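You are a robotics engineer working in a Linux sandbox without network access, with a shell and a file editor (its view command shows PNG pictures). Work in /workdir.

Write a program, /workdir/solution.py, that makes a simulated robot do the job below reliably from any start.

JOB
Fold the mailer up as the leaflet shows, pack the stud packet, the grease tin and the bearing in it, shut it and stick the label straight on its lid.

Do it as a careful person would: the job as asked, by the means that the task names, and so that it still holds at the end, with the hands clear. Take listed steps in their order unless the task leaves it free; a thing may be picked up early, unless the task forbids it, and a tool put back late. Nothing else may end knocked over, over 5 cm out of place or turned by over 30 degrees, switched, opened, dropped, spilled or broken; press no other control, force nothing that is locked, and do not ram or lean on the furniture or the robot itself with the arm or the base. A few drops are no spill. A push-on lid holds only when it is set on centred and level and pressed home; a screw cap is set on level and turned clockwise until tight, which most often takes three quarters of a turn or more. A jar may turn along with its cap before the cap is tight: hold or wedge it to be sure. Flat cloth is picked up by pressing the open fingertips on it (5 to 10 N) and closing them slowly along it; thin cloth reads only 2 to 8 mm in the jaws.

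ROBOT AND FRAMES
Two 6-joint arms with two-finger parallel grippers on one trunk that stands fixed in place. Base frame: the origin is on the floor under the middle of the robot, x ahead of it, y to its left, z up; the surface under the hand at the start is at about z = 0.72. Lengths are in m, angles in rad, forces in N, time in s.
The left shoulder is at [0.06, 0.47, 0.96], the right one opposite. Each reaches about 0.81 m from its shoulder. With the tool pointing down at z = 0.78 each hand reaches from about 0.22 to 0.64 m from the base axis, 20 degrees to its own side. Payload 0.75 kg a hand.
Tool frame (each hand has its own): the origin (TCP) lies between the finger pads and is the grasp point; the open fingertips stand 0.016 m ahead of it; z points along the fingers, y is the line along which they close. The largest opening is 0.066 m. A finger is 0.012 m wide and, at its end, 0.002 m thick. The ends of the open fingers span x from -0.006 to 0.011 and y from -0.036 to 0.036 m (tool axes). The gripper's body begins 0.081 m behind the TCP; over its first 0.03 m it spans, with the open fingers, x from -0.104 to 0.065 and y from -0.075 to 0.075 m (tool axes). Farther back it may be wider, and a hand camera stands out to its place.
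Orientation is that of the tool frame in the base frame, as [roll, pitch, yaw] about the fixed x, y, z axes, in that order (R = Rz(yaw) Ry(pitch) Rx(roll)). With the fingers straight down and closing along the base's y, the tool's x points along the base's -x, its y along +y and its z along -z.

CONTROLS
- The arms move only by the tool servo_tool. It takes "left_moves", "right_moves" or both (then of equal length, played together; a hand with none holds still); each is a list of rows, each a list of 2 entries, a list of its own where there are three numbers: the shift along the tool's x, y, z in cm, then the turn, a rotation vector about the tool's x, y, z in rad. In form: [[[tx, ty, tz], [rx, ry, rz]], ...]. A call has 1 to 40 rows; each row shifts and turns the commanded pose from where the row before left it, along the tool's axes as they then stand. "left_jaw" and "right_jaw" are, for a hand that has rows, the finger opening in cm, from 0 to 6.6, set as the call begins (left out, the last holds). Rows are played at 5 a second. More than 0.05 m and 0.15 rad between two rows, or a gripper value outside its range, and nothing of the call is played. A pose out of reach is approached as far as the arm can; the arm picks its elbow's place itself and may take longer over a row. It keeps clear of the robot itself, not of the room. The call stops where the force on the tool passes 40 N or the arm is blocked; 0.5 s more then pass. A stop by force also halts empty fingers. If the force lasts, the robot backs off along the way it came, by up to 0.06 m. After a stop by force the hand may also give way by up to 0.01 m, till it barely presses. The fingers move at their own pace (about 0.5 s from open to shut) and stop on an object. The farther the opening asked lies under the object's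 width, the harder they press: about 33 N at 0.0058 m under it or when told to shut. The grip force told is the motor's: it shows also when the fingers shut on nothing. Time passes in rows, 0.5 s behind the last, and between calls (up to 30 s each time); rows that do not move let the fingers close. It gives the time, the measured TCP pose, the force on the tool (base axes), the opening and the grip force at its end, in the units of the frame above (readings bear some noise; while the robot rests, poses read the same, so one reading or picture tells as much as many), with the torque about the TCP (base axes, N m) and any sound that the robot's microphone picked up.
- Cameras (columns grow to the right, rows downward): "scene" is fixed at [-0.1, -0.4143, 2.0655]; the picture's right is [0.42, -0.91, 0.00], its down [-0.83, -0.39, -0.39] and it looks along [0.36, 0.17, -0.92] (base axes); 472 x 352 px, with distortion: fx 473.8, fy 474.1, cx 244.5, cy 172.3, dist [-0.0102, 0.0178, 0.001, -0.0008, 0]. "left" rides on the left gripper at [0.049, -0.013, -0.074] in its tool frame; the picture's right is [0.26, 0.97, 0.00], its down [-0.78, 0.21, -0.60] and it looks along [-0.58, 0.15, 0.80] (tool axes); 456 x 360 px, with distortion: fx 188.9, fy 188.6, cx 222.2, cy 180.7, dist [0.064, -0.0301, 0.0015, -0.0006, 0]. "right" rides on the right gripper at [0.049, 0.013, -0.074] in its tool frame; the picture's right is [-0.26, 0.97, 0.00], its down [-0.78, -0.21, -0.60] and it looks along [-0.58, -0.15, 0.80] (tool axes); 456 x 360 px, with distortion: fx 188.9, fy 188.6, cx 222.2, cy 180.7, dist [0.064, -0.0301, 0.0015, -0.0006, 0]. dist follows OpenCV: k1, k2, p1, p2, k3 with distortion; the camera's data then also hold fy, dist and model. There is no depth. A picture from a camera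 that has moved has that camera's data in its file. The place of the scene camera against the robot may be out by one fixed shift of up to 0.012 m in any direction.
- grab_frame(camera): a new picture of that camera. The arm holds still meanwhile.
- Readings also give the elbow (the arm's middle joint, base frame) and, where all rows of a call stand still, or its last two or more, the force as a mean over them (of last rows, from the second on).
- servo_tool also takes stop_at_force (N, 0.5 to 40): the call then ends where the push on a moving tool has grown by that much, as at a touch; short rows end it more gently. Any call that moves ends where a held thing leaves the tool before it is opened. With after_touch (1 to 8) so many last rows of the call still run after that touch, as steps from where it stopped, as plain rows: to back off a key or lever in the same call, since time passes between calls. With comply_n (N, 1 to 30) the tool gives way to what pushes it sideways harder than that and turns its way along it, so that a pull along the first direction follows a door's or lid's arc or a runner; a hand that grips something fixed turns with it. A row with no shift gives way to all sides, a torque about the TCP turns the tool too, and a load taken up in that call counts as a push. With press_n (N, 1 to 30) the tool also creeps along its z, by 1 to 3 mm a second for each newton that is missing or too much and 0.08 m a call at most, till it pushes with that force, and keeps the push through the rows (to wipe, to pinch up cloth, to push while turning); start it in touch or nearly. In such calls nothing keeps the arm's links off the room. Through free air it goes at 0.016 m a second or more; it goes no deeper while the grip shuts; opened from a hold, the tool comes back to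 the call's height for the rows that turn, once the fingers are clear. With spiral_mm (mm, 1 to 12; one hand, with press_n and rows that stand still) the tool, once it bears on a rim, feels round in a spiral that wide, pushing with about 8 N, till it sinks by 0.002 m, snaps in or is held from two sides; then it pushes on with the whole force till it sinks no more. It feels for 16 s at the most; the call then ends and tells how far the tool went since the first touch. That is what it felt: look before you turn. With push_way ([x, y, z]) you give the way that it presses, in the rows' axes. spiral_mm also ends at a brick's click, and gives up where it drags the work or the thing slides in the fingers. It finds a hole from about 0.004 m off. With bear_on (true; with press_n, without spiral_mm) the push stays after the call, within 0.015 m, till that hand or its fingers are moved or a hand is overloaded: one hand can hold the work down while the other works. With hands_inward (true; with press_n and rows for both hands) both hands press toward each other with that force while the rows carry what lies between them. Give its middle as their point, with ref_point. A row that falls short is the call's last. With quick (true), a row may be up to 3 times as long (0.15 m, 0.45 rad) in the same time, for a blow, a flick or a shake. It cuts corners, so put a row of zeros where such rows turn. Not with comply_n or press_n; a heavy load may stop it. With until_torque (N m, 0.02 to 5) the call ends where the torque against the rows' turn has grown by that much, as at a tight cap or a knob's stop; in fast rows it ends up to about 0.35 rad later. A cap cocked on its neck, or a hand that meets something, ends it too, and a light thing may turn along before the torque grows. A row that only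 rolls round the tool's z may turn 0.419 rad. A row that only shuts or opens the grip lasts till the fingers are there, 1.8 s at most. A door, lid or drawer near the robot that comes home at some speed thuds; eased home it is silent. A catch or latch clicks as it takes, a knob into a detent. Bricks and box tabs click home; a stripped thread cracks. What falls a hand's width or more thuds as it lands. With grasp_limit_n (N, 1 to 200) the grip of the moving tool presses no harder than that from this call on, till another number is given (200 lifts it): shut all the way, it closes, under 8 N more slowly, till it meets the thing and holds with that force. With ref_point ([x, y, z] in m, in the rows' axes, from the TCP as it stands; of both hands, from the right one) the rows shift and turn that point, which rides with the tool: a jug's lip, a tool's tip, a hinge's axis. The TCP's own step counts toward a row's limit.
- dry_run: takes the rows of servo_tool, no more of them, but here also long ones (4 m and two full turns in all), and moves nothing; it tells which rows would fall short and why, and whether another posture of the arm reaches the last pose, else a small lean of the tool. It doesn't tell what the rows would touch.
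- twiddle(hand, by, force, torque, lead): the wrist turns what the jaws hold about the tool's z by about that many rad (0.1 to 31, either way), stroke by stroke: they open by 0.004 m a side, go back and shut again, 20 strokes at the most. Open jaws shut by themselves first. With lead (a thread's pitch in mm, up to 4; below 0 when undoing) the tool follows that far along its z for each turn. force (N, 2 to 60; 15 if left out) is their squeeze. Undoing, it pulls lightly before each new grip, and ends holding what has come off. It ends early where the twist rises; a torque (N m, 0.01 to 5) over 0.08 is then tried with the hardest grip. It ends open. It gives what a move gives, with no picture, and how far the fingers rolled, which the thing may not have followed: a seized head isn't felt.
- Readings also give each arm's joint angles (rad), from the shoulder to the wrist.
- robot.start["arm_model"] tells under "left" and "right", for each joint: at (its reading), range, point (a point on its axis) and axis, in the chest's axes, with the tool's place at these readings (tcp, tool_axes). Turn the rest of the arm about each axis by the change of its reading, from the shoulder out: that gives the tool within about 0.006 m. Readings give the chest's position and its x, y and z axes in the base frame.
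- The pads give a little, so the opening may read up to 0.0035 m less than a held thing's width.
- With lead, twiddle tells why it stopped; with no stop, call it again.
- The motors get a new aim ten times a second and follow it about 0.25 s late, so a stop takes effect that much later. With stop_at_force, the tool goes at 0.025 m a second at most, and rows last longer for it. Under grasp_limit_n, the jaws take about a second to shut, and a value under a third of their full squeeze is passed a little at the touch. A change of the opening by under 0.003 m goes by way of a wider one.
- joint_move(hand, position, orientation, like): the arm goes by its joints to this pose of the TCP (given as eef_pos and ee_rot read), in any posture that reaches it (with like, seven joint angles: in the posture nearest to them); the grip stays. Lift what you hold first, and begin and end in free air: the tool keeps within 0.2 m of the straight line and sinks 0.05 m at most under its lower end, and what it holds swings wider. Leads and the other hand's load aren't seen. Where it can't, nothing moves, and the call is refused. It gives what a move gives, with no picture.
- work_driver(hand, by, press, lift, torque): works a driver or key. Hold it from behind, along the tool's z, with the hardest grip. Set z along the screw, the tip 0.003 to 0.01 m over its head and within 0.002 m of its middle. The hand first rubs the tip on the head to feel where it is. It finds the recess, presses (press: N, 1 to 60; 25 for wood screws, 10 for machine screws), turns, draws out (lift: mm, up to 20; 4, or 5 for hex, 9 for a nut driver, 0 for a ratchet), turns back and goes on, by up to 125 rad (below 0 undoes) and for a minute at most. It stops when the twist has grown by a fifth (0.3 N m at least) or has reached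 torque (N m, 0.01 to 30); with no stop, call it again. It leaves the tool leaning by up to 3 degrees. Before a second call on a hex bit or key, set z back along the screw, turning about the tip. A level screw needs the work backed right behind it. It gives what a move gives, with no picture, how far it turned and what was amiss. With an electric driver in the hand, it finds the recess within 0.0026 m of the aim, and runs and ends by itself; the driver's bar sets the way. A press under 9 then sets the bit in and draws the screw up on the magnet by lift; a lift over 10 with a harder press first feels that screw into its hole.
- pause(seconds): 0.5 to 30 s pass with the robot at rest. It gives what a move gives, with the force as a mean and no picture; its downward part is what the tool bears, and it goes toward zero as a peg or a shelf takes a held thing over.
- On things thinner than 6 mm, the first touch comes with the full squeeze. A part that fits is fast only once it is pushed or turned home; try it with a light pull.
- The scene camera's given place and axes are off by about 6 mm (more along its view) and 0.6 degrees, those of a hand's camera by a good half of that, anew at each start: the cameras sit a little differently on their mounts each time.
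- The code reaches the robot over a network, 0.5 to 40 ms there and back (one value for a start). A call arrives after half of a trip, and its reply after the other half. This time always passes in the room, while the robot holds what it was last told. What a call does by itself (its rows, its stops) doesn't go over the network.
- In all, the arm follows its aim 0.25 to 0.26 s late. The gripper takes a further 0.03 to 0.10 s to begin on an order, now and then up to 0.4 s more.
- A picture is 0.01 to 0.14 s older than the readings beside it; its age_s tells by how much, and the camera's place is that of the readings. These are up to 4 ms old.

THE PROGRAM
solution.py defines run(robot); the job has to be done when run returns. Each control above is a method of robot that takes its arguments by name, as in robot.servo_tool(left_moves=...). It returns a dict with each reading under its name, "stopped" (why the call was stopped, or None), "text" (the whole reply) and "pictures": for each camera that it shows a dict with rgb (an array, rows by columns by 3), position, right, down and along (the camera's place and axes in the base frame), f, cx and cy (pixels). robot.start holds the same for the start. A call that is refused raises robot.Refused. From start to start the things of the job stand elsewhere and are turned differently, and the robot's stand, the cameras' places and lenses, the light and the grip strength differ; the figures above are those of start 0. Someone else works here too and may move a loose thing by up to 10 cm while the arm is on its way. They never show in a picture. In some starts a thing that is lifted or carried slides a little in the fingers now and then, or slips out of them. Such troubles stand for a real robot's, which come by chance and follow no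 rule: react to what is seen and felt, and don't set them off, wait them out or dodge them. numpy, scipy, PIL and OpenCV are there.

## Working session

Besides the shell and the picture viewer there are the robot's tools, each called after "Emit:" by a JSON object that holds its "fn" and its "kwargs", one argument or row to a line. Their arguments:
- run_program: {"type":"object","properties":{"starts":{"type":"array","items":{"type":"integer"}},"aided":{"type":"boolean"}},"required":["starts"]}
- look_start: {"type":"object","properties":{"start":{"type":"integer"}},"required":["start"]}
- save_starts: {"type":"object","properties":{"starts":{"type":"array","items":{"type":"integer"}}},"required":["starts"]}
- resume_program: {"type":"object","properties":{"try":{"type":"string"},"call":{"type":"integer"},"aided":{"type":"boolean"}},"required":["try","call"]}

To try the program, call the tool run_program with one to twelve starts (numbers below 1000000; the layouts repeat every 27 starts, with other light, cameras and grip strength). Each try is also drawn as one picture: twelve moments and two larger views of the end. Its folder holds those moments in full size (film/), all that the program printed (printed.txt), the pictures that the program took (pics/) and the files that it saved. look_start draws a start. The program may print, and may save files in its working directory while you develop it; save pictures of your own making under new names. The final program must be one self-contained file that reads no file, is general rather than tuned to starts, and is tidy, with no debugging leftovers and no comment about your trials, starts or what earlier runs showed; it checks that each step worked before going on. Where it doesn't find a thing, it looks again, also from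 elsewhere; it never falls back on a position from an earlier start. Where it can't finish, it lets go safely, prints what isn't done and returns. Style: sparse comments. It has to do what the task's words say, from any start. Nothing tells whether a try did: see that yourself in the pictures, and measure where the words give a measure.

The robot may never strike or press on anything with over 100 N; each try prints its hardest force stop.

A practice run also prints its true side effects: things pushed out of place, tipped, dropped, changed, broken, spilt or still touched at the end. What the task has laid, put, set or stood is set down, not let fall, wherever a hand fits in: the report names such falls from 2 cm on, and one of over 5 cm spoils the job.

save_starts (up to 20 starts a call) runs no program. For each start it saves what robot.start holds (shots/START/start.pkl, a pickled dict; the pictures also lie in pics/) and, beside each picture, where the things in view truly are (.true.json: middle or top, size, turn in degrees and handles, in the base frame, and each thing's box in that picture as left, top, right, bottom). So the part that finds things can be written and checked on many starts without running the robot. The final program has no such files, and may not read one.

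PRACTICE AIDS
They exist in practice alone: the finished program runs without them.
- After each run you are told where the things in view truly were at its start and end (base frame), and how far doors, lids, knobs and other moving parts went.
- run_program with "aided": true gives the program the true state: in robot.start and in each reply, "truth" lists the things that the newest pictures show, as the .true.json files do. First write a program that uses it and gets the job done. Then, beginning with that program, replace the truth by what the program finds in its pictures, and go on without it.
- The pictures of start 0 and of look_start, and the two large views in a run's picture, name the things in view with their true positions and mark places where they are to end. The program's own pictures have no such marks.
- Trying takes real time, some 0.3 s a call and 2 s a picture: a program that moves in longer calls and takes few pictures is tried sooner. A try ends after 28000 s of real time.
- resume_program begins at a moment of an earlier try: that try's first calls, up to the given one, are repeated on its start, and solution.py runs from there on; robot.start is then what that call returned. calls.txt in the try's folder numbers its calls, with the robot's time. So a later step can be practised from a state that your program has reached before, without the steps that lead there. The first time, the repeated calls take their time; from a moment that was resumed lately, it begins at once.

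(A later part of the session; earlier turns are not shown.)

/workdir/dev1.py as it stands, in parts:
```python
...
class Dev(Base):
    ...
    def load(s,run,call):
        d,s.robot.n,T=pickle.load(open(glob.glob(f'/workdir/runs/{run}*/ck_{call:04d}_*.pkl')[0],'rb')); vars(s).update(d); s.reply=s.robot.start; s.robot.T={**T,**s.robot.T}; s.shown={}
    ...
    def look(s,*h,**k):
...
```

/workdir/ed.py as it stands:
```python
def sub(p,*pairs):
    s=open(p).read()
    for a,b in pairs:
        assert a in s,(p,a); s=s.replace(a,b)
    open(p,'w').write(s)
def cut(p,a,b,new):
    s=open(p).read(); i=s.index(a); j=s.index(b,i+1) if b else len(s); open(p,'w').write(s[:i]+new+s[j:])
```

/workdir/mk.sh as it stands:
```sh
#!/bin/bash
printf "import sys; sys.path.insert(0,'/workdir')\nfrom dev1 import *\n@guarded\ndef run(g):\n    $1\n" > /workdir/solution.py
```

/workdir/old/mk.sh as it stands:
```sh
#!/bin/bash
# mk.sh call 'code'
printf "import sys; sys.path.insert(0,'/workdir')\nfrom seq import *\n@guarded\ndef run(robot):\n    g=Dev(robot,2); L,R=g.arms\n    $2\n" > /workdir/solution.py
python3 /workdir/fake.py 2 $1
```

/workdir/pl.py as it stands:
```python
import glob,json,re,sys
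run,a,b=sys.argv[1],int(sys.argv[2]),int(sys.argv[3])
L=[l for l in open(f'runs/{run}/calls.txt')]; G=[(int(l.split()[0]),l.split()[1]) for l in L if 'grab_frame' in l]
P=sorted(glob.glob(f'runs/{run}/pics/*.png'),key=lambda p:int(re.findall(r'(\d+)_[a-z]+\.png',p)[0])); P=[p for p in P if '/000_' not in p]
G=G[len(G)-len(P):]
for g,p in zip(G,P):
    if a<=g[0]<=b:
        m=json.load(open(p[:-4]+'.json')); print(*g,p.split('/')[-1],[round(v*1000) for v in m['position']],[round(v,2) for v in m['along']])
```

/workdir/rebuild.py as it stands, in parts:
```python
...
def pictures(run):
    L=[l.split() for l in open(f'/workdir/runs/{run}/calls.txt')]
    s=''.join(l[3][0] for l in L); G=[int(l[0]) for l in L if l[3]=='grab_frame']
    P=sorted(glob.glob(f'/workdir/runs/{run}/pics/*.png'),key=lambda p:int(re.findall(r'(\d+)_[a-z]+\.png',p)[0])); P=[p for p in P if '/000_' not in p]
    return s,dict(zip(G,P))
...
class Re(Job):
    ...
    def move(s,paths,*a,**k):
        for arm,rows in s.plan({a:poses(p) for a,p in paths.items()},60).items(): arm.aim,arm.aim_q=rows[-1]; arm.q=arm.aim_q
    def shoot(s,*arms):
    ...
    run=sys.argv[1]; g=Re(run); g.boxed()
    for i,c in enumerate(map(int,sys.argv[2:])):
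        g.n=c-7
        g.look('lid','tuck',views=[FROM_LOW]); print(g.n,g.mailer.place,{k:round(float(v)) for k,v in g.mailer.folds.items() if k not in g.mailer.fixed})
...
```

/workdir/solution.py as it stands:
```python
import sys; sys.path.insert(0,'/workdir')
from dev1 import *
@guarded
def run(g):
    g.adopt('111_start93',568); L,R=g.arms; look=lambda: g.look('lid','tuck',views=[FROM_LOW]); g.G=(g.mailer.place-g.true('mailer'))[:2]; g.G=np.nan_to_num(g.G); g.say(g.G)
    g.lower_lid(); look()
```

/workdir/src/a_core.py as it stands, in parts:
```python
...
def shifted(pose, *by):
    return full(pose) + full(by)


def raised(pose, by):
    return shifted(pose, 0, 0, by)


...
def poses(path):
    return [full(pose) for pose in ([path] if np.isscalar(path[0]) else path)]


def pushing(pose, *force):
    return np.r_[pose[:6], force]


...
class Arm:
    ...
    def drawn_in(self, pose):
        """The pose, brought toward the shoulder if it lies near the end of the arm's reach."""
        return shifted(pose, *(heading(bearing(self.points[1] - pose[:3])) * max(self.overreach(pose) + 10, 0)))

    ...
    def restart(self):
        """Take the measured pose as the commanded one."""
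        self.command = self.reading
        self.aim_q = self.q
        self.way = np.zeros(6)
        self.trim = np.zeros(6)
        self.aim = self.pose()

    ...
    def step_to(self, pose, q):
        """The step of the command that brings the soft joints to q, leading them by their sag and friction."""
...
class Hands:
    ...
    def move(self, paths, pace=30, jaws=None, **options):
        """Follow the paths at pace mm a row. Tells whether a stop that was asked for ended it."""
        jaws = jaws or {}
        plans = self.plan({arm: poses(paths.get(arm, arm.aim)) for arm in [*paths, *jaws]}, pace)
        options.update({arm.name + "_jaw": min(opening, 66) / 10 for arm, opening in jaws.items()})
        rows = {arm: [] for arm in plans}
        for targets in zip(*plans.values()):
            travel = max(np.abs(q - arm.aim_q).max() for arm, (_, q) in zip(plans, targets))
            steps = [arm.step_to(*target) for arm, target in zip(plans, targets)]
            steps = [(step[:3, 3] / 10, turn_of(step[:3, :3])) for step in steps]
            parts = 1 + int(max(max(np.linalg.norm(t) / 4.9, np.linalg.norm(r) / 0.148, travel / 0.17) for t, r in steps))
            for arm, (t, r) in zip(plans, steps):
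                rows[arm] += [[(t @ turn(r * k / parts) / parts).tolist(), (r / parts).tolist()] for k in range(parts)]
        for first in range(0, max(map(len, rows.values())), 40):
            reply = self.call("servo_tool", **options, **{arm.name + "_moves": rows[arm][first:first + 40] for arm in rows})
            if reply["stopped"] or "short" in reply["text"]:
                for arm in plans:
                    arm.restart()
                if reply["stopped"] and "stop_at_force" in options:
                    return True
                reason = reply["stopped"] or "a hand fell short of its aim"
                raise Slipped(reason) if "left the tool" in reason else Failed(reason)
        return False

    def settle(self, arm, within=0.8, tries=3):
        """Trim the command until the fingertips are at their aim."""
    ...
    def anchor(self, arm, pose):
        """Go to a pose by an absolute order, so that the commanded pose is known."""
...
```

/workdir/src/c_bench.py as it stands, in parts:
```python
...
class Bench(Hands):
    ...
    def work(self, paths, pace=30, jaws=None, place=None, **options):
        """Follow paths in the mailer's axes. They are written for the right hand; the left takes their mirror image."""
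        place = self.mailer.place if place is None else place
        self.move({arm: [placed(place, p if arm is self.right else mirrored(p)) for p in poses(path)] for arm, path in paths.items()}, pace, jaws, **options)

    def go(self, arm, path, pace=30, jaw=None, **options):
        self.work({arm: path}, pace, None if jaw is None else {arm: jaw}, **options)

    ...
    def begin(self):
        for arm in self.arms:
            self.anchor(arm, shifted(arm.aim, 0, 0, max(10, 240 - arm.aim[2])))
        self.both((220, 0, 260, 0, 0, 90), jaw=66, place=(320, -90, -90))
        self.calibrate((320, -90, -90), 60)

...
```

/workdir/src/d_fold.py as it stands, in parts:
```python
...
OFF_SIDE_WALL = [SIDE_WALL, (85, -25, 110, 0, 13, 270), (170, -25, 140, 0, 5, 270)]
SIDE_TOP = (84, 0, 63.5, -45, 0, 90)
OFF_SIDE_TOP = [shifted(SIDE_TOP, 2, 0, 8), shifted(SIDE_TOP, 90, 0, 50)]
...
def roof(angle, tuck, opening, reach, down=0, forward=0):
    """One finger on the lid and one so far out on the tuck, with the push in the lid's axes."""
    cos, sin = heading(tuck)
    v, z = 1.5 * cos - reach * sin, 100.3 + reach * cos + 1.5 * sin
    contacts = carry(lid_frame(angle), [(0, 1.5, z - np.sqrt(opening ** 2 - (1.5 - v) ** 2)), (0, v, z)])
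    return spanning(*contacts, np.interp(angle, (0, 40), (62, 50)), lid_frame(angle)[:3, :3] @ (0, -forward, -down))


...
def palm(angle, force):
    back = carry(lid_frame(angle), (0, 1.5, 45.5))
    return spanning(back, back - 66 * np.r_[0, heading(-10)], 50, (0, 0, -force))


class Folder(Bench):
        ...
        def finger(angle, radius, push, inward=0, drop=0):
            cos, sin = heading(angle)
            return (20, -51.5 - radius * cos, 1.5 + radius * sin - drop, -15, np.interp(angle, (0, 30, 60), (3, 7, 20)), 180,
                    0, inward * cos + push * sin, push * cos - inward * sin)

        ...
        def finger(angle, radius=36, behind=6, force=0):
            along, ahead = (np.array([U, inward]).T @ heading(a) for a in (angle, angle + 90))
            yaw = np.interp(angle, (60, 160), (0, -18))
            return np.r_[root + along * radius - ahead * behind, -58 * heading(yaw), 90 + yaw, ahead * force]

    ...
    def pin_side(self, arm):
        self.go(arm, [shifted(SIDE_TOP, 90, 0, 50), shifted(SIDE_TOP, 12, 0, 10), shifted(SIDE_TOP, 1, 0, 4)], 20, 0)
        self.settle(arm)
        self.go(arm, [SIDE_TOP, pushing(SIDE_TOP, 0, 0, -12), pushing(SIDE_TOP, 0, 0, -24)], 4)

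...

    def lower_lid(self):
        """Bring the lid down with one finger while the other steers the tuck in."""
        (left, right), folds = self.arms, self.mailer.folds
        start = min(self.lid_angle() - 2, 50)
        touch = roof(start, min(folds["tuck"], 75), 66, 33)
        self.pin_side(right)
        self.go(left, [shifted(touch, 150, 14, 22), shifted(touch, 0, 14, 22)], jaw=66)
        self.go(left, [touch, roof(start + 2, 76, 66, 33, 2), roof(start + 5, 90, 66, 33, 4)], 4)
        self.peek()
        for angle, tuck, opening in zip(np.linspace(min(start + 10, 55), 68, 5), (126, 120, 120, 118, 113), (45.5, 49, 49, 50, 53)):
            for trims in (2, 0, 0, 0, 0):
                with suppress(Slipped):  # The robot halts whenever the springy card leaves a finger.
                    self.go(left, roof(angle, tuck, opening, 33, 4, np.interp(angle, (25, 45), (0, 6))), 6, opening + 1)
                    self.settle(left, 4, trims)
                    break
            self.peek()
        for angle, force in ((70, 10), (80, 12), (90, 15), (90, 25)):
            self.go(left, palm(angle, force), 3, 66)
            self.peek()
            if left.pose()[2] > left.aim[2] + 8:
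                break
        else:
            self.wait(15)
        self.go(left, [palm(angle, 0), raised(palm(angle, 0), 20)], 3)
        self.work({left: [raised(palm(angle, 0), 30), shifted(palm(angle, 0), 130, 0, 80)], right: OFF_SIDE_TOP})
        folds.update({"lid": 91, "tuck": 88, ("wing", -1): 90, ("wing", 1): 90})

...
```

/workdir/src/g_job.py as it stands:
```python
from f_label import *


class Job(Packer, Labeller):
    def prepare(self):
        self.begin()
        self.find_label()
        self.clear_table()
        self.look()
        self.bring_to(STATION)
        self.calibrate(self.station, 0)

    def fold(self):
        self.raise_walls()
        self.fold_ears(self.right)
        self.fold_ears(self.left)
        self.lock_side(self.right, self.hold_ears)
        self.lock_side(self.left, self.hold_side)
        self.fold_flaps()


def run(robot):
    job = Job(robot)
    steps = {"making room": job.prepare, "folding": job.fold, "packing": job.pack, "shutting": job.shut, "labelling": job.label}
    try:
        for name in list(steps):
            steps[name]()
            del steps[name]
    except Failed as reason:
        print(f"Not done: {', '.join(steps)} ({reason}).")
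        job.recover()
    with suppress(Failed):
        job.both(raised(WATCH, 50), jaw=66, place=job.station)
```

```bash
cd /workdir && cat runs/113_*/log.txt | cut -c1-220; ls runs/113_*/pics/*.png | xargs -n1 basename | tr '\n' ' '
```

```text
#569 M(1 5 0) lfe=89 liw=91 llw=95 low=90 lwt=88 rbe=90 rfe=89 riw=93 rlw=92 row=90 rwt=86 st(388 82 11 0) gr(416 29 11 -100) be(366 30 11 101) 
#570 M(1 5 0) 
[-4.8  1.1]
#571 R(85 0 68) e(-1 -2 0) F(3 -2 2) M(0 0 0) bw=91 fw=86 l=19 tf=62 
#572 R(85 0 68) e(-2 -1 0) F(2 -5 2) M(0 0 0) 
#573 R(85 0 68) e(-1 1 0) F(-4 3 -2) M(0 0 0) 
#574 R(85 0 68) e(0 1 0) F(-2 2 -3) M(0 0 0) 
#575 R(84 0 64) e(0 2 0) F(4 -3 25) M(0 0 0) 
#576 L(8 29 165) e(2 -1 1) F(-2 -5 2) M(0 0 0) 
#577 L(8 11 127) e(0 -2 -3) F(3 2 -2) M(0 0 0) l=26 tf=90 
#579 L(8 12 117) e(1 -5 0) F(2 3 2) o48 M(0 -1 0) l=33 tf=122 
#580 L(8 12 117) e(1 -4 0) F(-4 -7 6) o48 M(0 -1 0) tf=124 
#582 L(8 2 109) e(1 0 -3) F(6 6 0) o49 M(0 -1 0) l=37 
#584 L(8 -5 100) e(-1 0 -4) F(3 6 0) o48 M(-1 -1 1) l=47 tf=126 
#586 L(8 -12 89) e(-2 1 -3) F(3 4 1) o50 M(-1 -1 1) l=56 tf=124 
#588 L(8 -16 78) e(-3 2 -4) F(3 2 5) o52 M(-1 -2 1) l=68 tf=122 
#589 L(8 -16 78) e(-3 0 -3) F(2 2 2) o55 M(-1 -2 1) tf=115 
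#590 L(8 -16 78) e(-1 0 -2) F(-3 -2 2) o54 M(-1 -2 1) 
#592 L(8 -21 89) e(-3 -3 -8) F(-1 -2 4) M(-1 -2 1) l=79 tf=98 
#594 L(8 -23 81) e(-3 -5 -10) F(-1 0 9) M(-1 -2 1) l=91 tf=88 
#596 L(8 -24 73) e(-1 -4 -3) F(0 0 16) M(-1 -2 1) 
#598 L(8 -24 73) e(-1 -4 -3) F(1 1 23) M(-1 -2 1) 
#600 M(-1 -1 1) 
#601 L(8 -24 93) e(0 -5 -2) F(1 2 -3) M(-1 -1 1) 
#602 L(-122 -24 153) e(-2 0 1) F(2 4 -2) R(174 0 114) e(0 3 -1) F(-3 3 -3) M(-1 -2 1) 
#603 L(-180 0 100) e(-1 0 -1) F(0 -3 3) R(180 0 100) e(1 0 -1) F(-1 0 1) M(-1 -2 1) lbe=90 
#604 L(-180 0 100) e(0 0 -1) F(0 -2 3) R(180 0 100) e(0 0 -1) F(-1 1 2) M(-1 -2 1) 
#607 L(-190 0 150) e(-1 0 2) F(0 1 -3) R(190 0 150) e(1 -1 1) F(3 -5 0) M(-1 -2 1) 
#608 L(-190 0 150) e(-1 0 2) F(-1 1 -3) R(190 0 150) e(1 -1 1) F(4 -4 0) M(-1 -2 1) 
look#610 t1109 (0.97) (383 53 -88) e(1 0 0) fw 88? bw 92? l 88? tf 89? rfe 89 rbe 90 rlw 92 row 90 rwt 87 riw 93/88 lfe 89 lbe 90 llw 95/89 low 90 lwt 88 liw 91
ck 610 look
621_right.png 631_right.png 634_right.png 637_right.png 639_right.png 641_right.png 645_right.png 647_right.png 649_right.png 651_right.png 653_right.png 659_left.png 660_right.png 663_left.png 664_right.png 
```

```bash
cd /workdir && cat > lidcalls.py <<'E'
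import sys,glob,json
from rebuild import pictures
for d in sorted(sum((glob.glob(f'runs/{r}_start*') for r in sys.argv[1:]),[])):
    L=[l.split() for l in open(d+'/calls.txt')]
    s,P=pictures(d[5:])
    i=s.rfind('ggssssssggssgg')
    if i<400: continue
    i+=14; j=s.find('g',i)
    z=lambda k:round(1000*json.load(open(P[k][:-4]+'.json'))['position'][2])
    T=[float(L[k][1])-float(L[k-1][1]) for k in range(i,j)]; a=[k for k,t in enumerate(T) if 2.7<t<3.8][1]+1
    print(d[5:],'dz',z(j+5)-z(i-1),z(j+6)-z(i),'ok  ' if 'p' in s[i:j] else 'MISS',' '.join(f'{t:.1f}' for t in T[a:-7 - 2*('p' in s[i:j])]))
E
python3 lidcalls.py 111 100 096 095; grep -n "Slipped" src/*.py; grep -h -A3 '!#' runs/10[6-9]_*/log.txt runs/110*/log.txt runs/101*/log.txt | cut -c1-200 | head -40
```

```text
095_start55 dz 0 0 ok   1.0 1.1 0.7 0.7 1.1 1.1 1.4
095_start56 dz 0 1 ok   0.9 0.7 0.7 1.1 1.7 1.1 1.3
095_start57 dz -1 -2 ok   0.9 1.1 0.7 0.7 1.7 1.1 1.4
095_start58 dz 1 0 ok   1.4 0.7 1.2 0.7 0.7 1.2 0.7 1.9 2.1 0.7 0.7
095_start59 dz 2 0 ok   1.1 1.1 1.1 0.7 1.0 1.1 1.3
095_start61 dz -1 0 ok   0.9 1.2 0.8 0.7 1.1 1.2 1.1
095_start64 dz -1 0 ok   1.0 1.1 0.7 0.8 1.1 0.7 0.8 1.6 0.8 1.1 0.8
095_start65 dz 0 0 ok   0.9 0.9 0.7 1.2 0.7 0.7 1.6 1.1 1.3
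095_start66 dz 1 1 ok   1.0 0.8 0.7 1.6 1.2 1.2 1.1 0.8 0.8
095_start67 dz 0 0 ok   1.0 1.1 0.8 0.7 1.8 1.6 1.7
095_start69 dz 0 1 ok   1.0 1.2 0.7 1.6 1.1 1.6
095_start70 dz 0 0 ok   1.0 1.1 0.7 0.7 1.2 1.1 1.1
096_start60 dz 0 -1 ok   0.9 1.2 0.7 0.8 1.6 1.9 2.3 1.3 1.2
096_start63 dz 1 0 ok   0.9 1.3 0.9 0.7 1.4 1.1 1.4
096_start71 dz 1 0 ok   1.1 0.7 0.7 1.3 0.7 1.1 1.2 1.3
096_start72 dz 1 0 ok   1.0 1.1 0.7 0.8 1.7 1.1 1.6
096_start73 dz -1 0 ok   1.0 1.1 0.7 0.8 1.2 1.1 1.5
096_start74 dz 0 1 ok   0.9 1.1 0.7 0.7 1.1 1.2 1.5
096_start75 dz 0 0 ok   0.9 1.1 0.7 0.8 1.1 1.1 1.3
096_start77 dz 1 0 ok   1.0 1.1 0.7 0.7 1.7 1.3 1.2
096_start79 dz 0 1 ok   1.1 0.7 0.8 1.2 0.9 1.4 1.3 0.8 0.7
096_start80 dz 0 -1 ok   0.9 1.2 0.7 0.8 1.1 1.2 1.1
096_start88 dz 0 2 ok   0.9 0.7 0.8 1.1 1.2 0.9 1.9 1.8
096_start94 dz 0 -1 ok   0.9 0.8 1.1 0.8 0.7 1.2 1.1 1.5
100_start103 dz 0 0 ok   1.0 1.1 0.7 0.8 1.2 1.1 1.2
100_start105 dz 0 1 ok   0.9 0.7 0.8 1.1 1.6 1.2 1.5
100_start81 dz 2 1 ok   0.9 0.7 1.1 0.9 0.8 1.8 1.2 1.3
100_start82 dz 1 -1 ok   1.2 0.7 1.1 0.8 0.7 1.1 1.2 1.9
100_start83 dz 0 0 ok   0.9 1.0 0.7 1.2 0.8 0.7 1.2 1.1 1.4
100_start84 dz -2 0 MISS 0.9 1.2 0.7 0.8 1.2 1.2 1.3
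100_start90 dz 5 26 MISS 0.9 0.8 0.7 1.8 2.1 1.0 2.9 1.3
100_start91 dz 0 0 ok   1.0 0.7 0.8 1.8 1.1 1.2 1.3
100_start95 dz 1 1 ok   1.0 0.7 0.8 1.1 1.3 1.1 1.2
100_start96 dz 0 0 ok   0.9 1.3 0.8 0.7 1.6 1.2 1.1
100_start97 dz 0 -2 ok   0.9 0.7 0.8 1.1 1.1 1.1 1.9 0.7
111_start109 dz -1 0 ok   0.9 1.2 1.6 1.1 1.7 0.7 0.9
111_start111 dz 0 0 MISS 0.9 1.4 1.1 2.0 1.9 1.3 2.1
111_start117 dz 0 1 ok   0.9 0.7 0.7 1.2 1.1 1.1 1.7 1.3
111_start62 dz -1 1 ok   1.0 0.7 0.7 1.1 1.1 1.9 1.2 0.7 0.7
111_start78 dz 0 1 ok   0.9 0.8 0.7 1.2 1.4 1.7 1.3 1.4 2.2 0.8 0.7
111_start85 dz 0 0 ok   1.1 0.7 1.1 1.1 1.1 1.1
111_start86 dz 6 27 MISS 1.0 1.2 1.6 0.8 0.7 1.2 1.6 1.2 0.9 0.8 1.6 0.7 0.8
111_start87 dz -1 1 ok   1.0 0.7 0.8 1.7 1.5 1.7 1.6 1.4 0.7 1.1
111_start92 dz 2 -1 ok   0.9 0.8 1.1 1.7 1.2 1.4 1.6 1.7 0.7 0.7
111_start93 dz 8 27 MISS 0.9 0.8 0.7 1.5 0.9 1.6 1.4 0.7 0.7 1.7 1.3 1.2 1.6
111_start99 dz 0 0 ok   1.0 0.7 0.7 1.2 1.1 1.7 1.2 0.7 0.8
src/a_core.py:36:class Slipped(Failed):
src/a_core.py:323:                raise Slipped(reason) if "left the tool" in reason else Failed(reason)
src/d_fold.py:486:                with suppress(Slipped):  # The robot halts whenever the springy card leaves a finger.
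  !#532 stopped in row 8 (left hand): the held thing left the tool; the commanded pose is now the measured one
#533 L(-272 187 30) e(0 8 11) F(-2 -7 1) M(-1 0 0) 
RECOVER#533 Slipped('stopped in row 8 (left hand): the held thing left the tool; the commanded pose is now the measured one') ['in_place:105', 'put_in:193', 'bear:117']
#534 L(-272 187 30) e(0 8 11) F(1 4 0) o14 M(-1 0 0) 
--
  !#677 arm can: row 1 (row 1: the arm would meet the robot's body; short by 0.003 m and 0.017 rad)
right joints allow a turn about the tool's z of: [0.873, 0
RECOVER#677 Failed('a hand fell short of its aim') ['lay_label:78', 'peel:65']
#678 L(-10 0 140) e(-1 -2 -2) F(0 0 1) M(-1 0 0) 
```

```bash
cd /workdir && python3 pl.py 111_start111 560 660 | awk '{print $1,$3}' | tr '\n' ' '; grep pause runs/111_start111/calls.txt | tail -4; python3 pl.py 100_start84 550 640 | awk '{print $1,$3}' | tr '\n' ' '; ls shots | tr '\n' ' '
```

```text
560 611_right.png 567 618_left.png 568 619_right.png 571 622_left.png 572 623_right.png 594 646_left.png 595 647_right.png 598 650_left.png 599 651_right.png 612 664_left.png 613 665_right.png 616 669_left.png 617 670_right.png 643 697_left.png 644 698_right.png 647 701_left.png 648 702_right.png 657 711_left.png 658 712_right.png 522 956.1 s pause
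549 1003.4 s pause
638 1174.7 s pause
653 1207.7 s pause
553 604_left.png 554 605_right.png 557 608_left.png 558 609_right.png 578 630_left.png 579 631_right.png 582 634_left.png 583 635_right.png 605 658_left.png 606 659_right.png 609 662_left.png 610 663_right.png 619 673_left.png 620 674_right.png 623 677_left.png 624 678_right.png 627 681_right.png 0 1 10 11 111 12 13 14 15 16 17 18 19 2 20 21 22 23 24 25 26 3 4 5 6 68 7 8 86 9 93 
```

```bash
cd /workdir && python3 rebuild.py 111_start111 572 599 617; python3 - <<'E'
import cv2,numpy as np
def row(P,ns):
    return np.hstack([cv2.resize(cv2.imread(f'{P}/{n}.png')[20:200,110:340][::-1,::-1],None,fx=1.6,fy=1.6,interpolation=cv2.INTER_CUBIC) for n in ns])
P='runs/111_start111/pics';Q='runs/100_start84/pics'
im=np.vstack([row(P,['646_left','647_right','650_left','651_right']),row(Q,['630_left','631_right','634_left','635_right'])])
cv2.imwrite('v/lid.png',(255*(im/255.)**0.7).astype(np.uint8))
E
python3 inside.py 111; cat inside.py; grep -n "SLOT\|^[A-Z_]* = " src/e_pack.py
```

```text
572 [389.6  52.3 -91.1] {'base': 0, 'front': 90, 'back': 92, 'lid': 17, 'tuck': 64, ('wing', 1): 92, ('wing', -1): 89}
599 [381.4  64.6 -90.7] {'base': 0, 'front': 90, 'back': 92, 'lid': 30, 'tuck': 76, ('wing', 1): 89, ('wing', -1): 89}
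617 [384.3  65.  -88.9] {'base': 0, 'front': 90, 'back': 88, 'lid': 4, 'tuck': 63, ('wing', 1): 89, ('wing', -1): 89}
left [-0.5 -0.2  0.3  1.  -1.   0.5] [-2.3 -1.7 -1.9]
right [-0.5  0.5  0.2  2.  -1.5  1.7] [-2.3  1.7 -1.1]
"""inside.py RUN: last look into the open box and last look at the label of every try"""
import sys,glob,json,numpy as np
from PIL import Image,ImageDraw
dirs=sorted(glob.glob(f'runs/{sys.argv[1]}_*')); W,H=228,180; cols=6 if len(dirs)>10 else 5
out=Image.new('RGB',(W*cols,H*2*((len(dirs)-1)//cols+1)))
for i,d in enumerate(dirs):
    fs=sorted(glob.glob(d+'/pics/*_left.png')); M=[json.load(open(f[:-4]+'.json')) for f in fs]
    ins=[f for f,m in zip(fs,M) if m['along'][0]>.05 and abs(m['along'][1])<.3 and m['along'][2]<-.8 and .85<m['position'][2]<.95 and -.03<m['position'][1]<.13 or abs(m['along'][0])<.3 and m['along'][2]<-.93 and .88<m['position'][2]<.95 and -.03<m['position'][1]<.13 and .3<m['position'][0]<.38]
    for k,f in enumerate((ins[-1] if ins else fs[-1],fs[-1])):
        im=Image.open(f).convert('RGB').crop((76,40,380,280) if k==0 else (46,20,410,308)).resize((W,H)); ImageDraw.Draw(im).text((3,3),d.split('_')[1],fill='yellow'); out.paste(im,(W*(i%cols),H*(2*(i//cols)+k)))
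out.save('v/inside.png')
3:WIDTHS = {"stud packet": 36, "grease tin": 45, "bearing": 42}
4:THING_VIEWS = [(270, 70, 205), (430, 70, 205), (430, 250, 205), (270, 250, 205), (480, 380, 190), (350, 160, 190), (250, 350, 190),
6:PARKING = [(582, y) for y in range(192, 401, 8)]
7:RELAYS = {"left": [(x, y) for x in (470, 400) for y in (270, 200)], "right": [(x, y) for x in (330, 400) for y in (10, 80)]}
9:BERTHS = {"stud packet": (30, -2, -11), "grease tin": (-23, -2, -20), "bearing": (-20, -23, -20)}
10:UPRIGHT = (0, 8, 270)
```

View /workdir/v/lid.png

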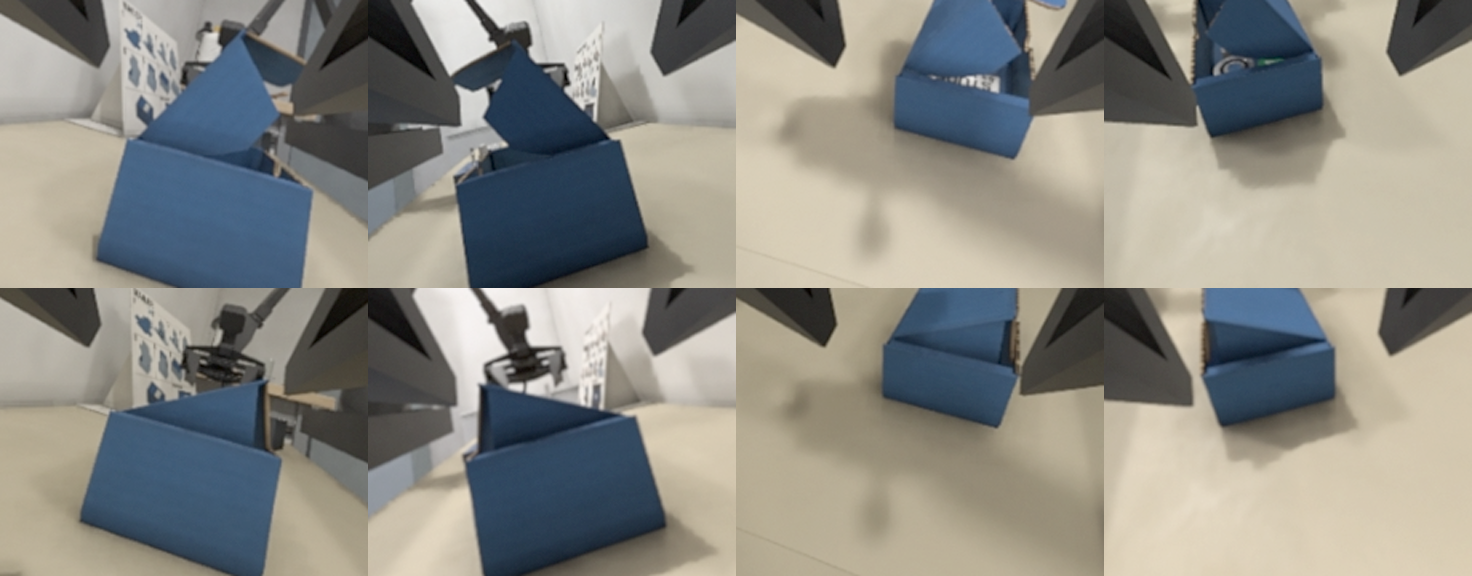

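View /workdir/v/inside.png

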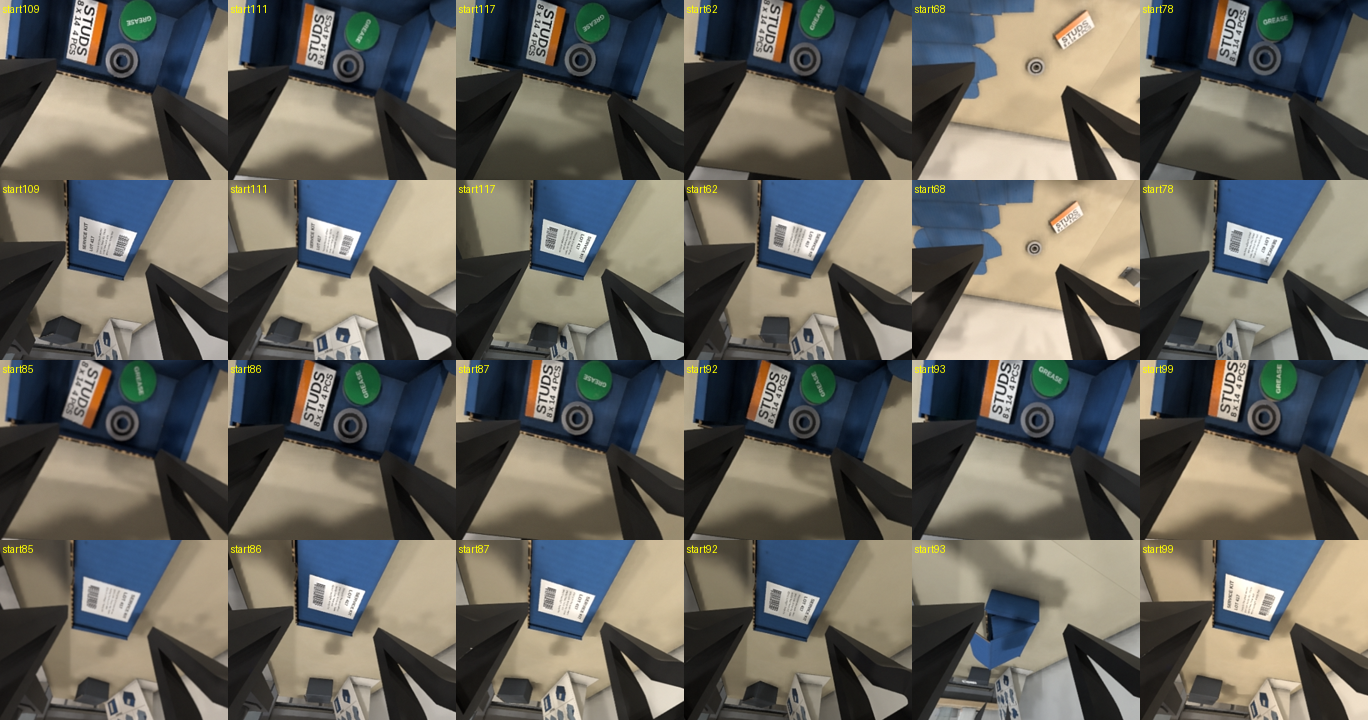

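```bash
cd /workdir && python3 - <<'E'
from ed import sub
sub('rebuild.py',("arm.aim,arm.aim_q=rows[-1]; arm.q=arm.aim_q","[arm.step_to(*r) for r in rows]; arm.q=arm.aim_q"),
("    for i,c in enumerate(map(int,sys.argv[2:])):\n","    g.mailer.folds['lid']=0; g.n=int(sys.argv[2])-15; g.look(); g.n-=3; g.look(); g.mailer.folds['lid']=15\n    for i,c in enumerate(map(int,sys.argv[2:])):\n"))
E
python3 rebuild.py 111_start93 568
./mk.sh "g.load('111_start93',568); L,R=g.arms; [a.read(g.robot.start) for a in g.arms]; g.G=np.array([-4.8,1.1]); g.peek=lambda: None\n    g.lower_lid()"
```

```text
568 [384.2  52.1 -89. ] {'base': 0, 'front': 88, 'back': 91, 'lid': 19, 'tuck': 64, ('wing', 1): 89, ('wing', -1): 92}
left [ 0.4 -0.2  0.5 -1.3  0.2  0.2] [ 0.8 -1.8 -2.3]
right [-0.5 -0.  -0.1  1.8  2.2 -2.6] [ 4.7  1.8 -1.4]
```

Emit:
{"fn": "resume_program", "kwargs": {
  "try": "111_start93",
  "call": 568,
  "aided": true
}}

```text
start 93: the program ran to its end; ended at 1082 s after 22 calls; force stops 0; side effects: none; picture: runs/114_start93/film.png
truly, at the start (base frame, m): mailer middle [0.308, -0.155, 0.721], turned -78.0 degrees; stud packet middle [0.469, 0.206, 0.728], turned -116.0 degrees; mailer inside top [0.312, -0.154, 0.723], turned -78.0 degrees; grease tin middle [0.351, 0.119, 0.728], turned -58.0 degrees; bearing middle [0.431, 0.095, 0.728], turned 130.0 degrees; label middle [0.362, -0.467, 0.795], turned -79.0 degrees; mailer right back ear middle [0.409, -0.244, 0.721], turned to 0.0 degrees (shut 90.0, open 0.0); mailer right outer wall middle [0.333, -0.272, 0.721], turned to -0.0 degrees (shut 90.0, open 0.0); mailer right wall top middle [0.34, -0.305, 0.721], turned to -0.0 degrees (shut 90.0, open 0.0); mailer right lid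 wing middle [0.488, -0.219, 0.721], turned to 0.0 degrees (shut 90.0, open 0.0); mailer back wall middle [0.389, -0.138, 0.721], turned to -0.0 degrees (shut 90.0, open 0.0); mailer right inner wall middle [0.346, -0.337, 0.721], turned to -0.0 degrees (shut 90.0, open 0.0); mailer lid middle [0.467, -0.122, 0.721], turned to -0.0 degrees (shut 90.0, open 0.0); mailer right front ear middle [0.251, -0.277, 0.721], turned to -0.0 degrees (shut 90.0, open 0.0); mailer left inner wall middle [0.27, 0.027, 0.721], turned to -0.0 degrees (shut 90.0, open 0.0); label feeder middle [0.406, -0.458, 0.757], turned -79.0 degrees
truly, at the end (base frame, m): mailer middle [0.38, 0.059, 0.721], turned -87.0 degrees; stud packet middle [0.379, 0.09, 0.731], turned 2.0 degrees; mailer inside top [0.384, 0.059, 0.723], turned -87.0 degrees; bearing middle [0.358, 0.037, 0.731], turned 103.0 degrees; mailer left lid wing middle [0.378, 0.134, 0.809], turned to 94.6 degrees (shut 90.0, open 0.0); mailer left wall top middle [0.376, 0.144, 0.783], turned to 88.3 degrees (shut 90.0, open 0.0); mailer right lid wing middle [0.386, -0.017, 0.809], turned to 92.2 degrees (shut 90.0, open 0.0); mailer right wall top middle [0.384, -0.026, 0.783], turned to 86.4 degrees (shut 90.0, open 0.0); mailer tuck flap middle [0.345, 0.057, 0.852], turned to 74.2 degrees (shut 90.0, open 0.0); mailer left outer wall middle [0.375, 0.148, 0.752], turned to 89.5 degrees (shut 90.0, open 0.0); mailer left inner wall middle [0.376, 0.14, 0.753], turned to 91.0 degrees (shut 90.0, open 0.0); mailer left front ear middle [0.345, 0.143, 0.752], turned to 89.4 degrees (shut 90.0, open 0.0); mailer right outer wall middle [0.385, -0.029, 0.752], turned to 89.5 degrees (shut 90.0, open 0.0); mailer lid middle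 [0.4, 0.06, 0.822], turned to 35.8 degrees (shut 90.0, open 0.0); mailer right inner wall middle [0.384, -0.022, 0.753], turned to 92.9 degrees (shut 90.0, open 0.0); mailer right front ear middle [0.353, -0.027, 0.752], turned to 89.4 degrees (shut 90.0, open 0.0)
truly, parts that move: mailer right back ear turns from 90 (shut) to 0 (open) degrees: 0 at the start, 0 to 0 on the way, 0 at the end; mailer right outer wall turns from 90 (shut) to 0 (open) degrees: -0 at the start, -0 to 90.4 on the way, 89.5 at the end; mailer right wall top turns from 90 (shut) to 0 (open) degrees: -0 at the start, -0 to 86.4 on the way, 86.4 at the end; mailer right lid wing turns from 90 (shut) to 0 (open) degrees: 0 at the start, 0 to 92.3 on the way, 92.2 at the end; mailer back wall turns from 90 (shut) to 0 (open) degrees: -0 at the start, -0 to 91.3 on the way, 91.3 at the end; mailer right inner wall turns from 90 (shut) to 0 (open) degrees: -0 at the start, -0 to 92.9 on the way, 92.9 at the end; mailer lid turns from 90 (shut) to 0 (open) degrees: -0 at the start, -0 to 63.6 on the way, 35.8 at the end; mailer right front ear turns from 90 (shut) to 0 (open) degrees: -0 at the start, -0 to 90.6 on the way, 89.4 at the end
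```

```bash
cd /workdir; cat $(ls -d runs/1[1-9]* | tail -1)/log.txt | cut -c1-200
```

```text
#569 R(85 0 68) e(-1 -3 0) F(4 -4 2) M(0 0 0) bw=91 fw=86 llw=95 lwt=88 l=19 rfe=89 riw=93 rlw=92 row=90 rwt=86 tf=62 st(388 82 11 0) gr(416 29 11 -100) be(366 30 11 101) 
#570 R(85 0 68) e(-2 -1 0) F(3 -4 3) M(0 0 0) 
#571 R(85 0 68) e(-2 0 0) F(-4 3 -2) M(0 0 0) 
#572 R(85 0 68) e(1 0 -2) F(-2 2 -3) M(0 0 0) 
#573 R(84 0 64) e(0 2 0) F(4 -4 24) M(0 0 0) 
#574 L(8 29 165) e(2 -1 -1) F(-2 -4 2) M(0 0 0) 
#575 L(8 11 127) e(-1 -2 -5) F(3 4 0) M(0 0 0) l=27 tf=92 
#576 L(8 12 116) e(1 -6 -2) F(3 1 3) o48 M(0 0 0) l=35 tf=122 
#577 L(8 12 116) e(1 -4 -1) F(-2 -4 4) o48 M(0 0 0) 
#578 L(8 2 109) e(0 -1 -4) F(5 5 1) o49 M(0 0 0) l=39 tf=124 
#579 L(8 2 109) e(0 0 -2) F(1 1 1) o48 M(0 0 0) l=37 
#580 L(8 -5 100) e(0 2 -2) F(5 7 1) o49 M(0 0 0) l=45 
#581 L(8 -12 89) e(-3 4 -2) F(2 -1 1) o50 M(-1 -3 1) l=53 tf=127 
#582 L(8 -12 89) e(-3 4 -1) F(-1 2 0) o50 M(-1 -5 2) l=50 tf=130 st(383 83 11 2) be(362 31 11 104) 
#583 L(8 -12 89) e(-1 2 -2) F(-2 1 5) o54 M(-1 -5 3) tf=125 
#584 L(8 -16 78) e(-2 2 -3) F(2 3 6) o54 M(-1 -7 4) l=63 tf=127 gr(411 32 11 -96) 
#585 L(8 -16 78) e(-2 0 -2) F(1 3 2) o57 M(-1 -7 4) tf=121 
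#586 L(8 -21 89) e(-1 5 -1) F(-2 0 11) M(-2 -9 4) l=58 tf=108 st(378 84 11 4) 
#587 L(8 -23 81) e(-1 6 4) F(-1 1 17) M(-2 -9 4) l=62 
#588 L(8 -24 73) e(0 7 11) F(-6 -2 26) M(-2 -9 4) tf=111 
#589 L(8 -24 93) e(0 0 -1) F(2 4 -2) M(-1 -9 4) tf=103 
#590 L(-122 -24 153) e(-1 1 -2) F(3 4 -2) R(174 0 114) e(-1 1 0) F(-3 4 -2) M(-8 -9 2) lfe=89 liw=91 low=90 l=36 tf=74 st(379 90 11 2) gr(408 38 11 -98) be(358 37 11 103) 
```

```bash
cd /workdir && python3 - <<'E'
from ed import sub
sub('src/a_core.py',("""                for arm in plans:
                    arm.restart()
""","""                for arm in self.arms if reply["stopped"] else plans:
                    arm.restart()
"""))
sub('src/c_bench.py',("self.anchor(arm, shifted(arm.aim, 0, 0, max(10, 240 - arm.aim[2])))","self.anchor(arm, arm.drawn_in(raised(arm.aim, max(10, 240 - arm.aim[2]))))"))
sub('src/d_fold.py',("SIDE_TOP = (84, 0, 63.5, -45, 0, 90)","SIDE_TOP = (83.5, 0, 68, -62, 0, 180)\nPINNED = pushing(SIDE_TOP, 0, 0, -24)"),
("shifted(SIDE_TOP, 1, 0, 4)], 20, 0)","shifted(SIDE_TOP, 1, 0, 4)], 20, 66)"),
("pushing(SIDE_TOP, 0, 0, -12), pushing(SIDE_TOP, 0, 0, -24)]","pushing(SIDE_TOP, 0, 0, -12), PINNED]"),
("""    def lower_lid(self):
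""","""    def steer(self, path, pace, jaw=None, trims=0):
        \"\"\"Move the left hand on the lid. Whenever the springy card leaves a finger, the robot halts and both hands let up.\"\"\"
        for _ in range(5):
            try:
                self.go(self.left, path, pace, jaw)
                return self.settle(self.left, 4, trims)
            except Slipped:
                self.go(self.right, PINNED)
                path, trims = poses(path)[-1], 0

    def lower_lid(self):
"""),
("self.go(left, [touch, roof(start + 2,","self.steer([touch, roof(start + 2,"),
("""            for trims in (2, 0, 0, 0, 0):
                with suppress(Slipped):  # The robot halts whenever the springy card leaves a finger.
                    self.go(left, roof(angle, tuck, opening, 33, 4, np.interp(angle, (25, 45), (0, 6))), 6, opening + 1)
                    self.settle(left, 4, trims)
                    break
""","""            self.steer(roof(angle, tuck, opening, 33, 4, np.interp(angle, (25, 45), (0, 6))), 6, opening + 1, 2)
"""),
("""        for angle, force in ((70, 10), (80, 12), (90, 15), (90, 25)):
            self.go(left, palm(angle, force), 3, 66)
""","""        self.steer(roof(70, 113, 53, 33, 4, 9), 6)
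        for angle, force in ((72, 13), (80, 14), (90, 16), (90, 25)):
            self.steer(palm(angle, force), 3, 66)
"""),
("""        self.work({left: [raised(palm(angle, 0), 30), shifted(palm(angle, 0), 130, 0, 80)], right: OFF_SIDE_TOP})
""","""        self.go(left, shifted(palm(90, 0), 0, 30, 85), 15)
        self.work({left: shifted(palm(90, 0), 130, 30, 85), right: OFF_SIDE_TOP})
"""))
E
grep -n "stop_at_force" src/*.py; cat src/e_pack.py | sed -n 95,135p;  cat src/e_pack.py | sed -n 180,225p
```

```text
src/a_core.py:320:                if reply["stopped"] and "stop_at_force" in options:
                self.move({arm: backed(arm.aim, max(85 - arm.aim[2], 0))}, 15)
                if lost:
                    self.find_things(name)
                return False
            self.move({arm: backed(grasp, distance)}, 15)
        return True

    def pick(self, name, leans, arms):
        """Grasp a thing. Tells the hand and its lean."""
        for attempt in range(10):
            choice = self.choose_grasp(name, leans, arms)
            if not choice:
                self.rake(name)
                continue
            arm, lean, grasp = choice
            if self.close_in(arm, name, grasp, wary=attempt < 7):
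                self.grip(arm, 0)
                if not self.holding(arm, name):
                    raise Failed(f"the {name} isn't in the fingers")
                return arm, lean
        raise Failed(f"the {name} isn't where it was seen")

    def bear(self, arm, name, path):
        """Carry a thing along a path. On trouble go back the same way, down to where it was taken up if it is still held."""
        path = [arm.aim] + path
        try:
            self.move({arm: path[1:]}, 17)
            if not self.holding(arm, name):
                raise Failed(f"the {name} has slipped out")
        except Failed:
            reached = np.argmin([np.linalg.norm((pose - arm.aim)[:3]) for pose in path])
            self.move({arm: path[not self.holding(arm, name):max(reached, 2)][::-1]}, 17)
            raise

    def find_things(self, *names):
        self.survey(names, THING_VIEWS, (STAND_X, WALL_X + 40), (-300, 520))

    def glance(self, arm):
        shot, = self.shoot(arm)
        return [name for name in WIDTHS if self.notice_again(shot, name)]

    def put_in(self, name):
        """Set a thing down in the mailer, clear of the others and of where the wings and the tuck will come down."""
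        def way_in(u, v):
            return [(170, -42, 90, 0, 28, 270), (u, -42, 90, 0, 28, 270), (u, entry - 3, 88, 0, 30, 270), (u, entry, 52, 0, 28, 270),
                    (u, min(v, entry + 4), 32, 0, 18, 270), (u, v, 10, *UPRIGHT)]

        left, (u, v, entry) = self.left, BERTHS[name]
        self.retire(self.right)
        if self.berth(name):
            self.go(left, way_in(*np.clip(self.berth(name), (-36, -24), (36, 6))), 16, WIDTHS[name] + 14)
            self.grip(left, 0)
            self.go(left, [(u, v, 14, *UPRIGHT), (u, v, 10, *UPRIGHT)], 8)
        else:
            self.pick(name, (-8, 0, -15, 8), [left])
            lifted = raised(left.aim, 25)
            clear = np.r_[max(lifted[0] - 30, 340), min(lifted[1], self.mailer.place[1] + 230), lifted[2:]]
            way = [(225, 60, 30, 0, 0, 250), (190, -30, 30, *UPRIGHT)] + way_in(u, v)
            self.bear(left, name, [lifted, clear] + [placed(self.mailer.place, mirrored(pose)) for pose in way])
            self.wait(0.5)
        if name == "bearing":
            v = -19
            self.go(left, (u, v, 12, *UPRIGHT))
        self.grip(left, WIDTHS[name] + 6)
        if name == "grease tin":
            self.go(left, [(u, v, 28, *UPRIGHT), (u, -32, 28, *UPRIGHT)], 10)
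            self.go(left, [(u, -32, 10, *UPRIGHT), (u, 11, 10, 0, 16, 270), (u, -10, 12, *UPRIGHT)], 8, 24)
        self.go(left, [(u, min(v, -5), 24, *UPRIGHT)] + way_in(u, v)[-2:0:-1], 15)

    def packed(self, name):
        left = self.left
        self.go(left, [(np.clip(-relative(self.mailer.place, left.aim)[0], 0, 200), -50, 110, 0, 25, 270), (0, -50, 110, 0, 25, 270)], jaw=66)
        shot, = self.shoot(left)
        self.go(left, (170, -50, 140, 0, 20, 270))
        self.look()
        score, place = spot(shot, name, (-66, 66), (-36, 36), flat(*self.mailer.place) @ frame(19 * Z))
        if score > 0.65:
            self.things[name] = placed(self.mailer.place, (*place[:2], 0, 0, 0, place[2]))[[0, 1, 5]]
        else:
            self.find_things(name)
        if not self.berth(name):
            return False
        u, v = self.berth(name)
        return {"stud packet": u > 20 and v > -9, "grease tin": u < -12 and v > 18, "bearing": v > -27}[name]

    def pack(self):
        for name in WIDTHS:
```

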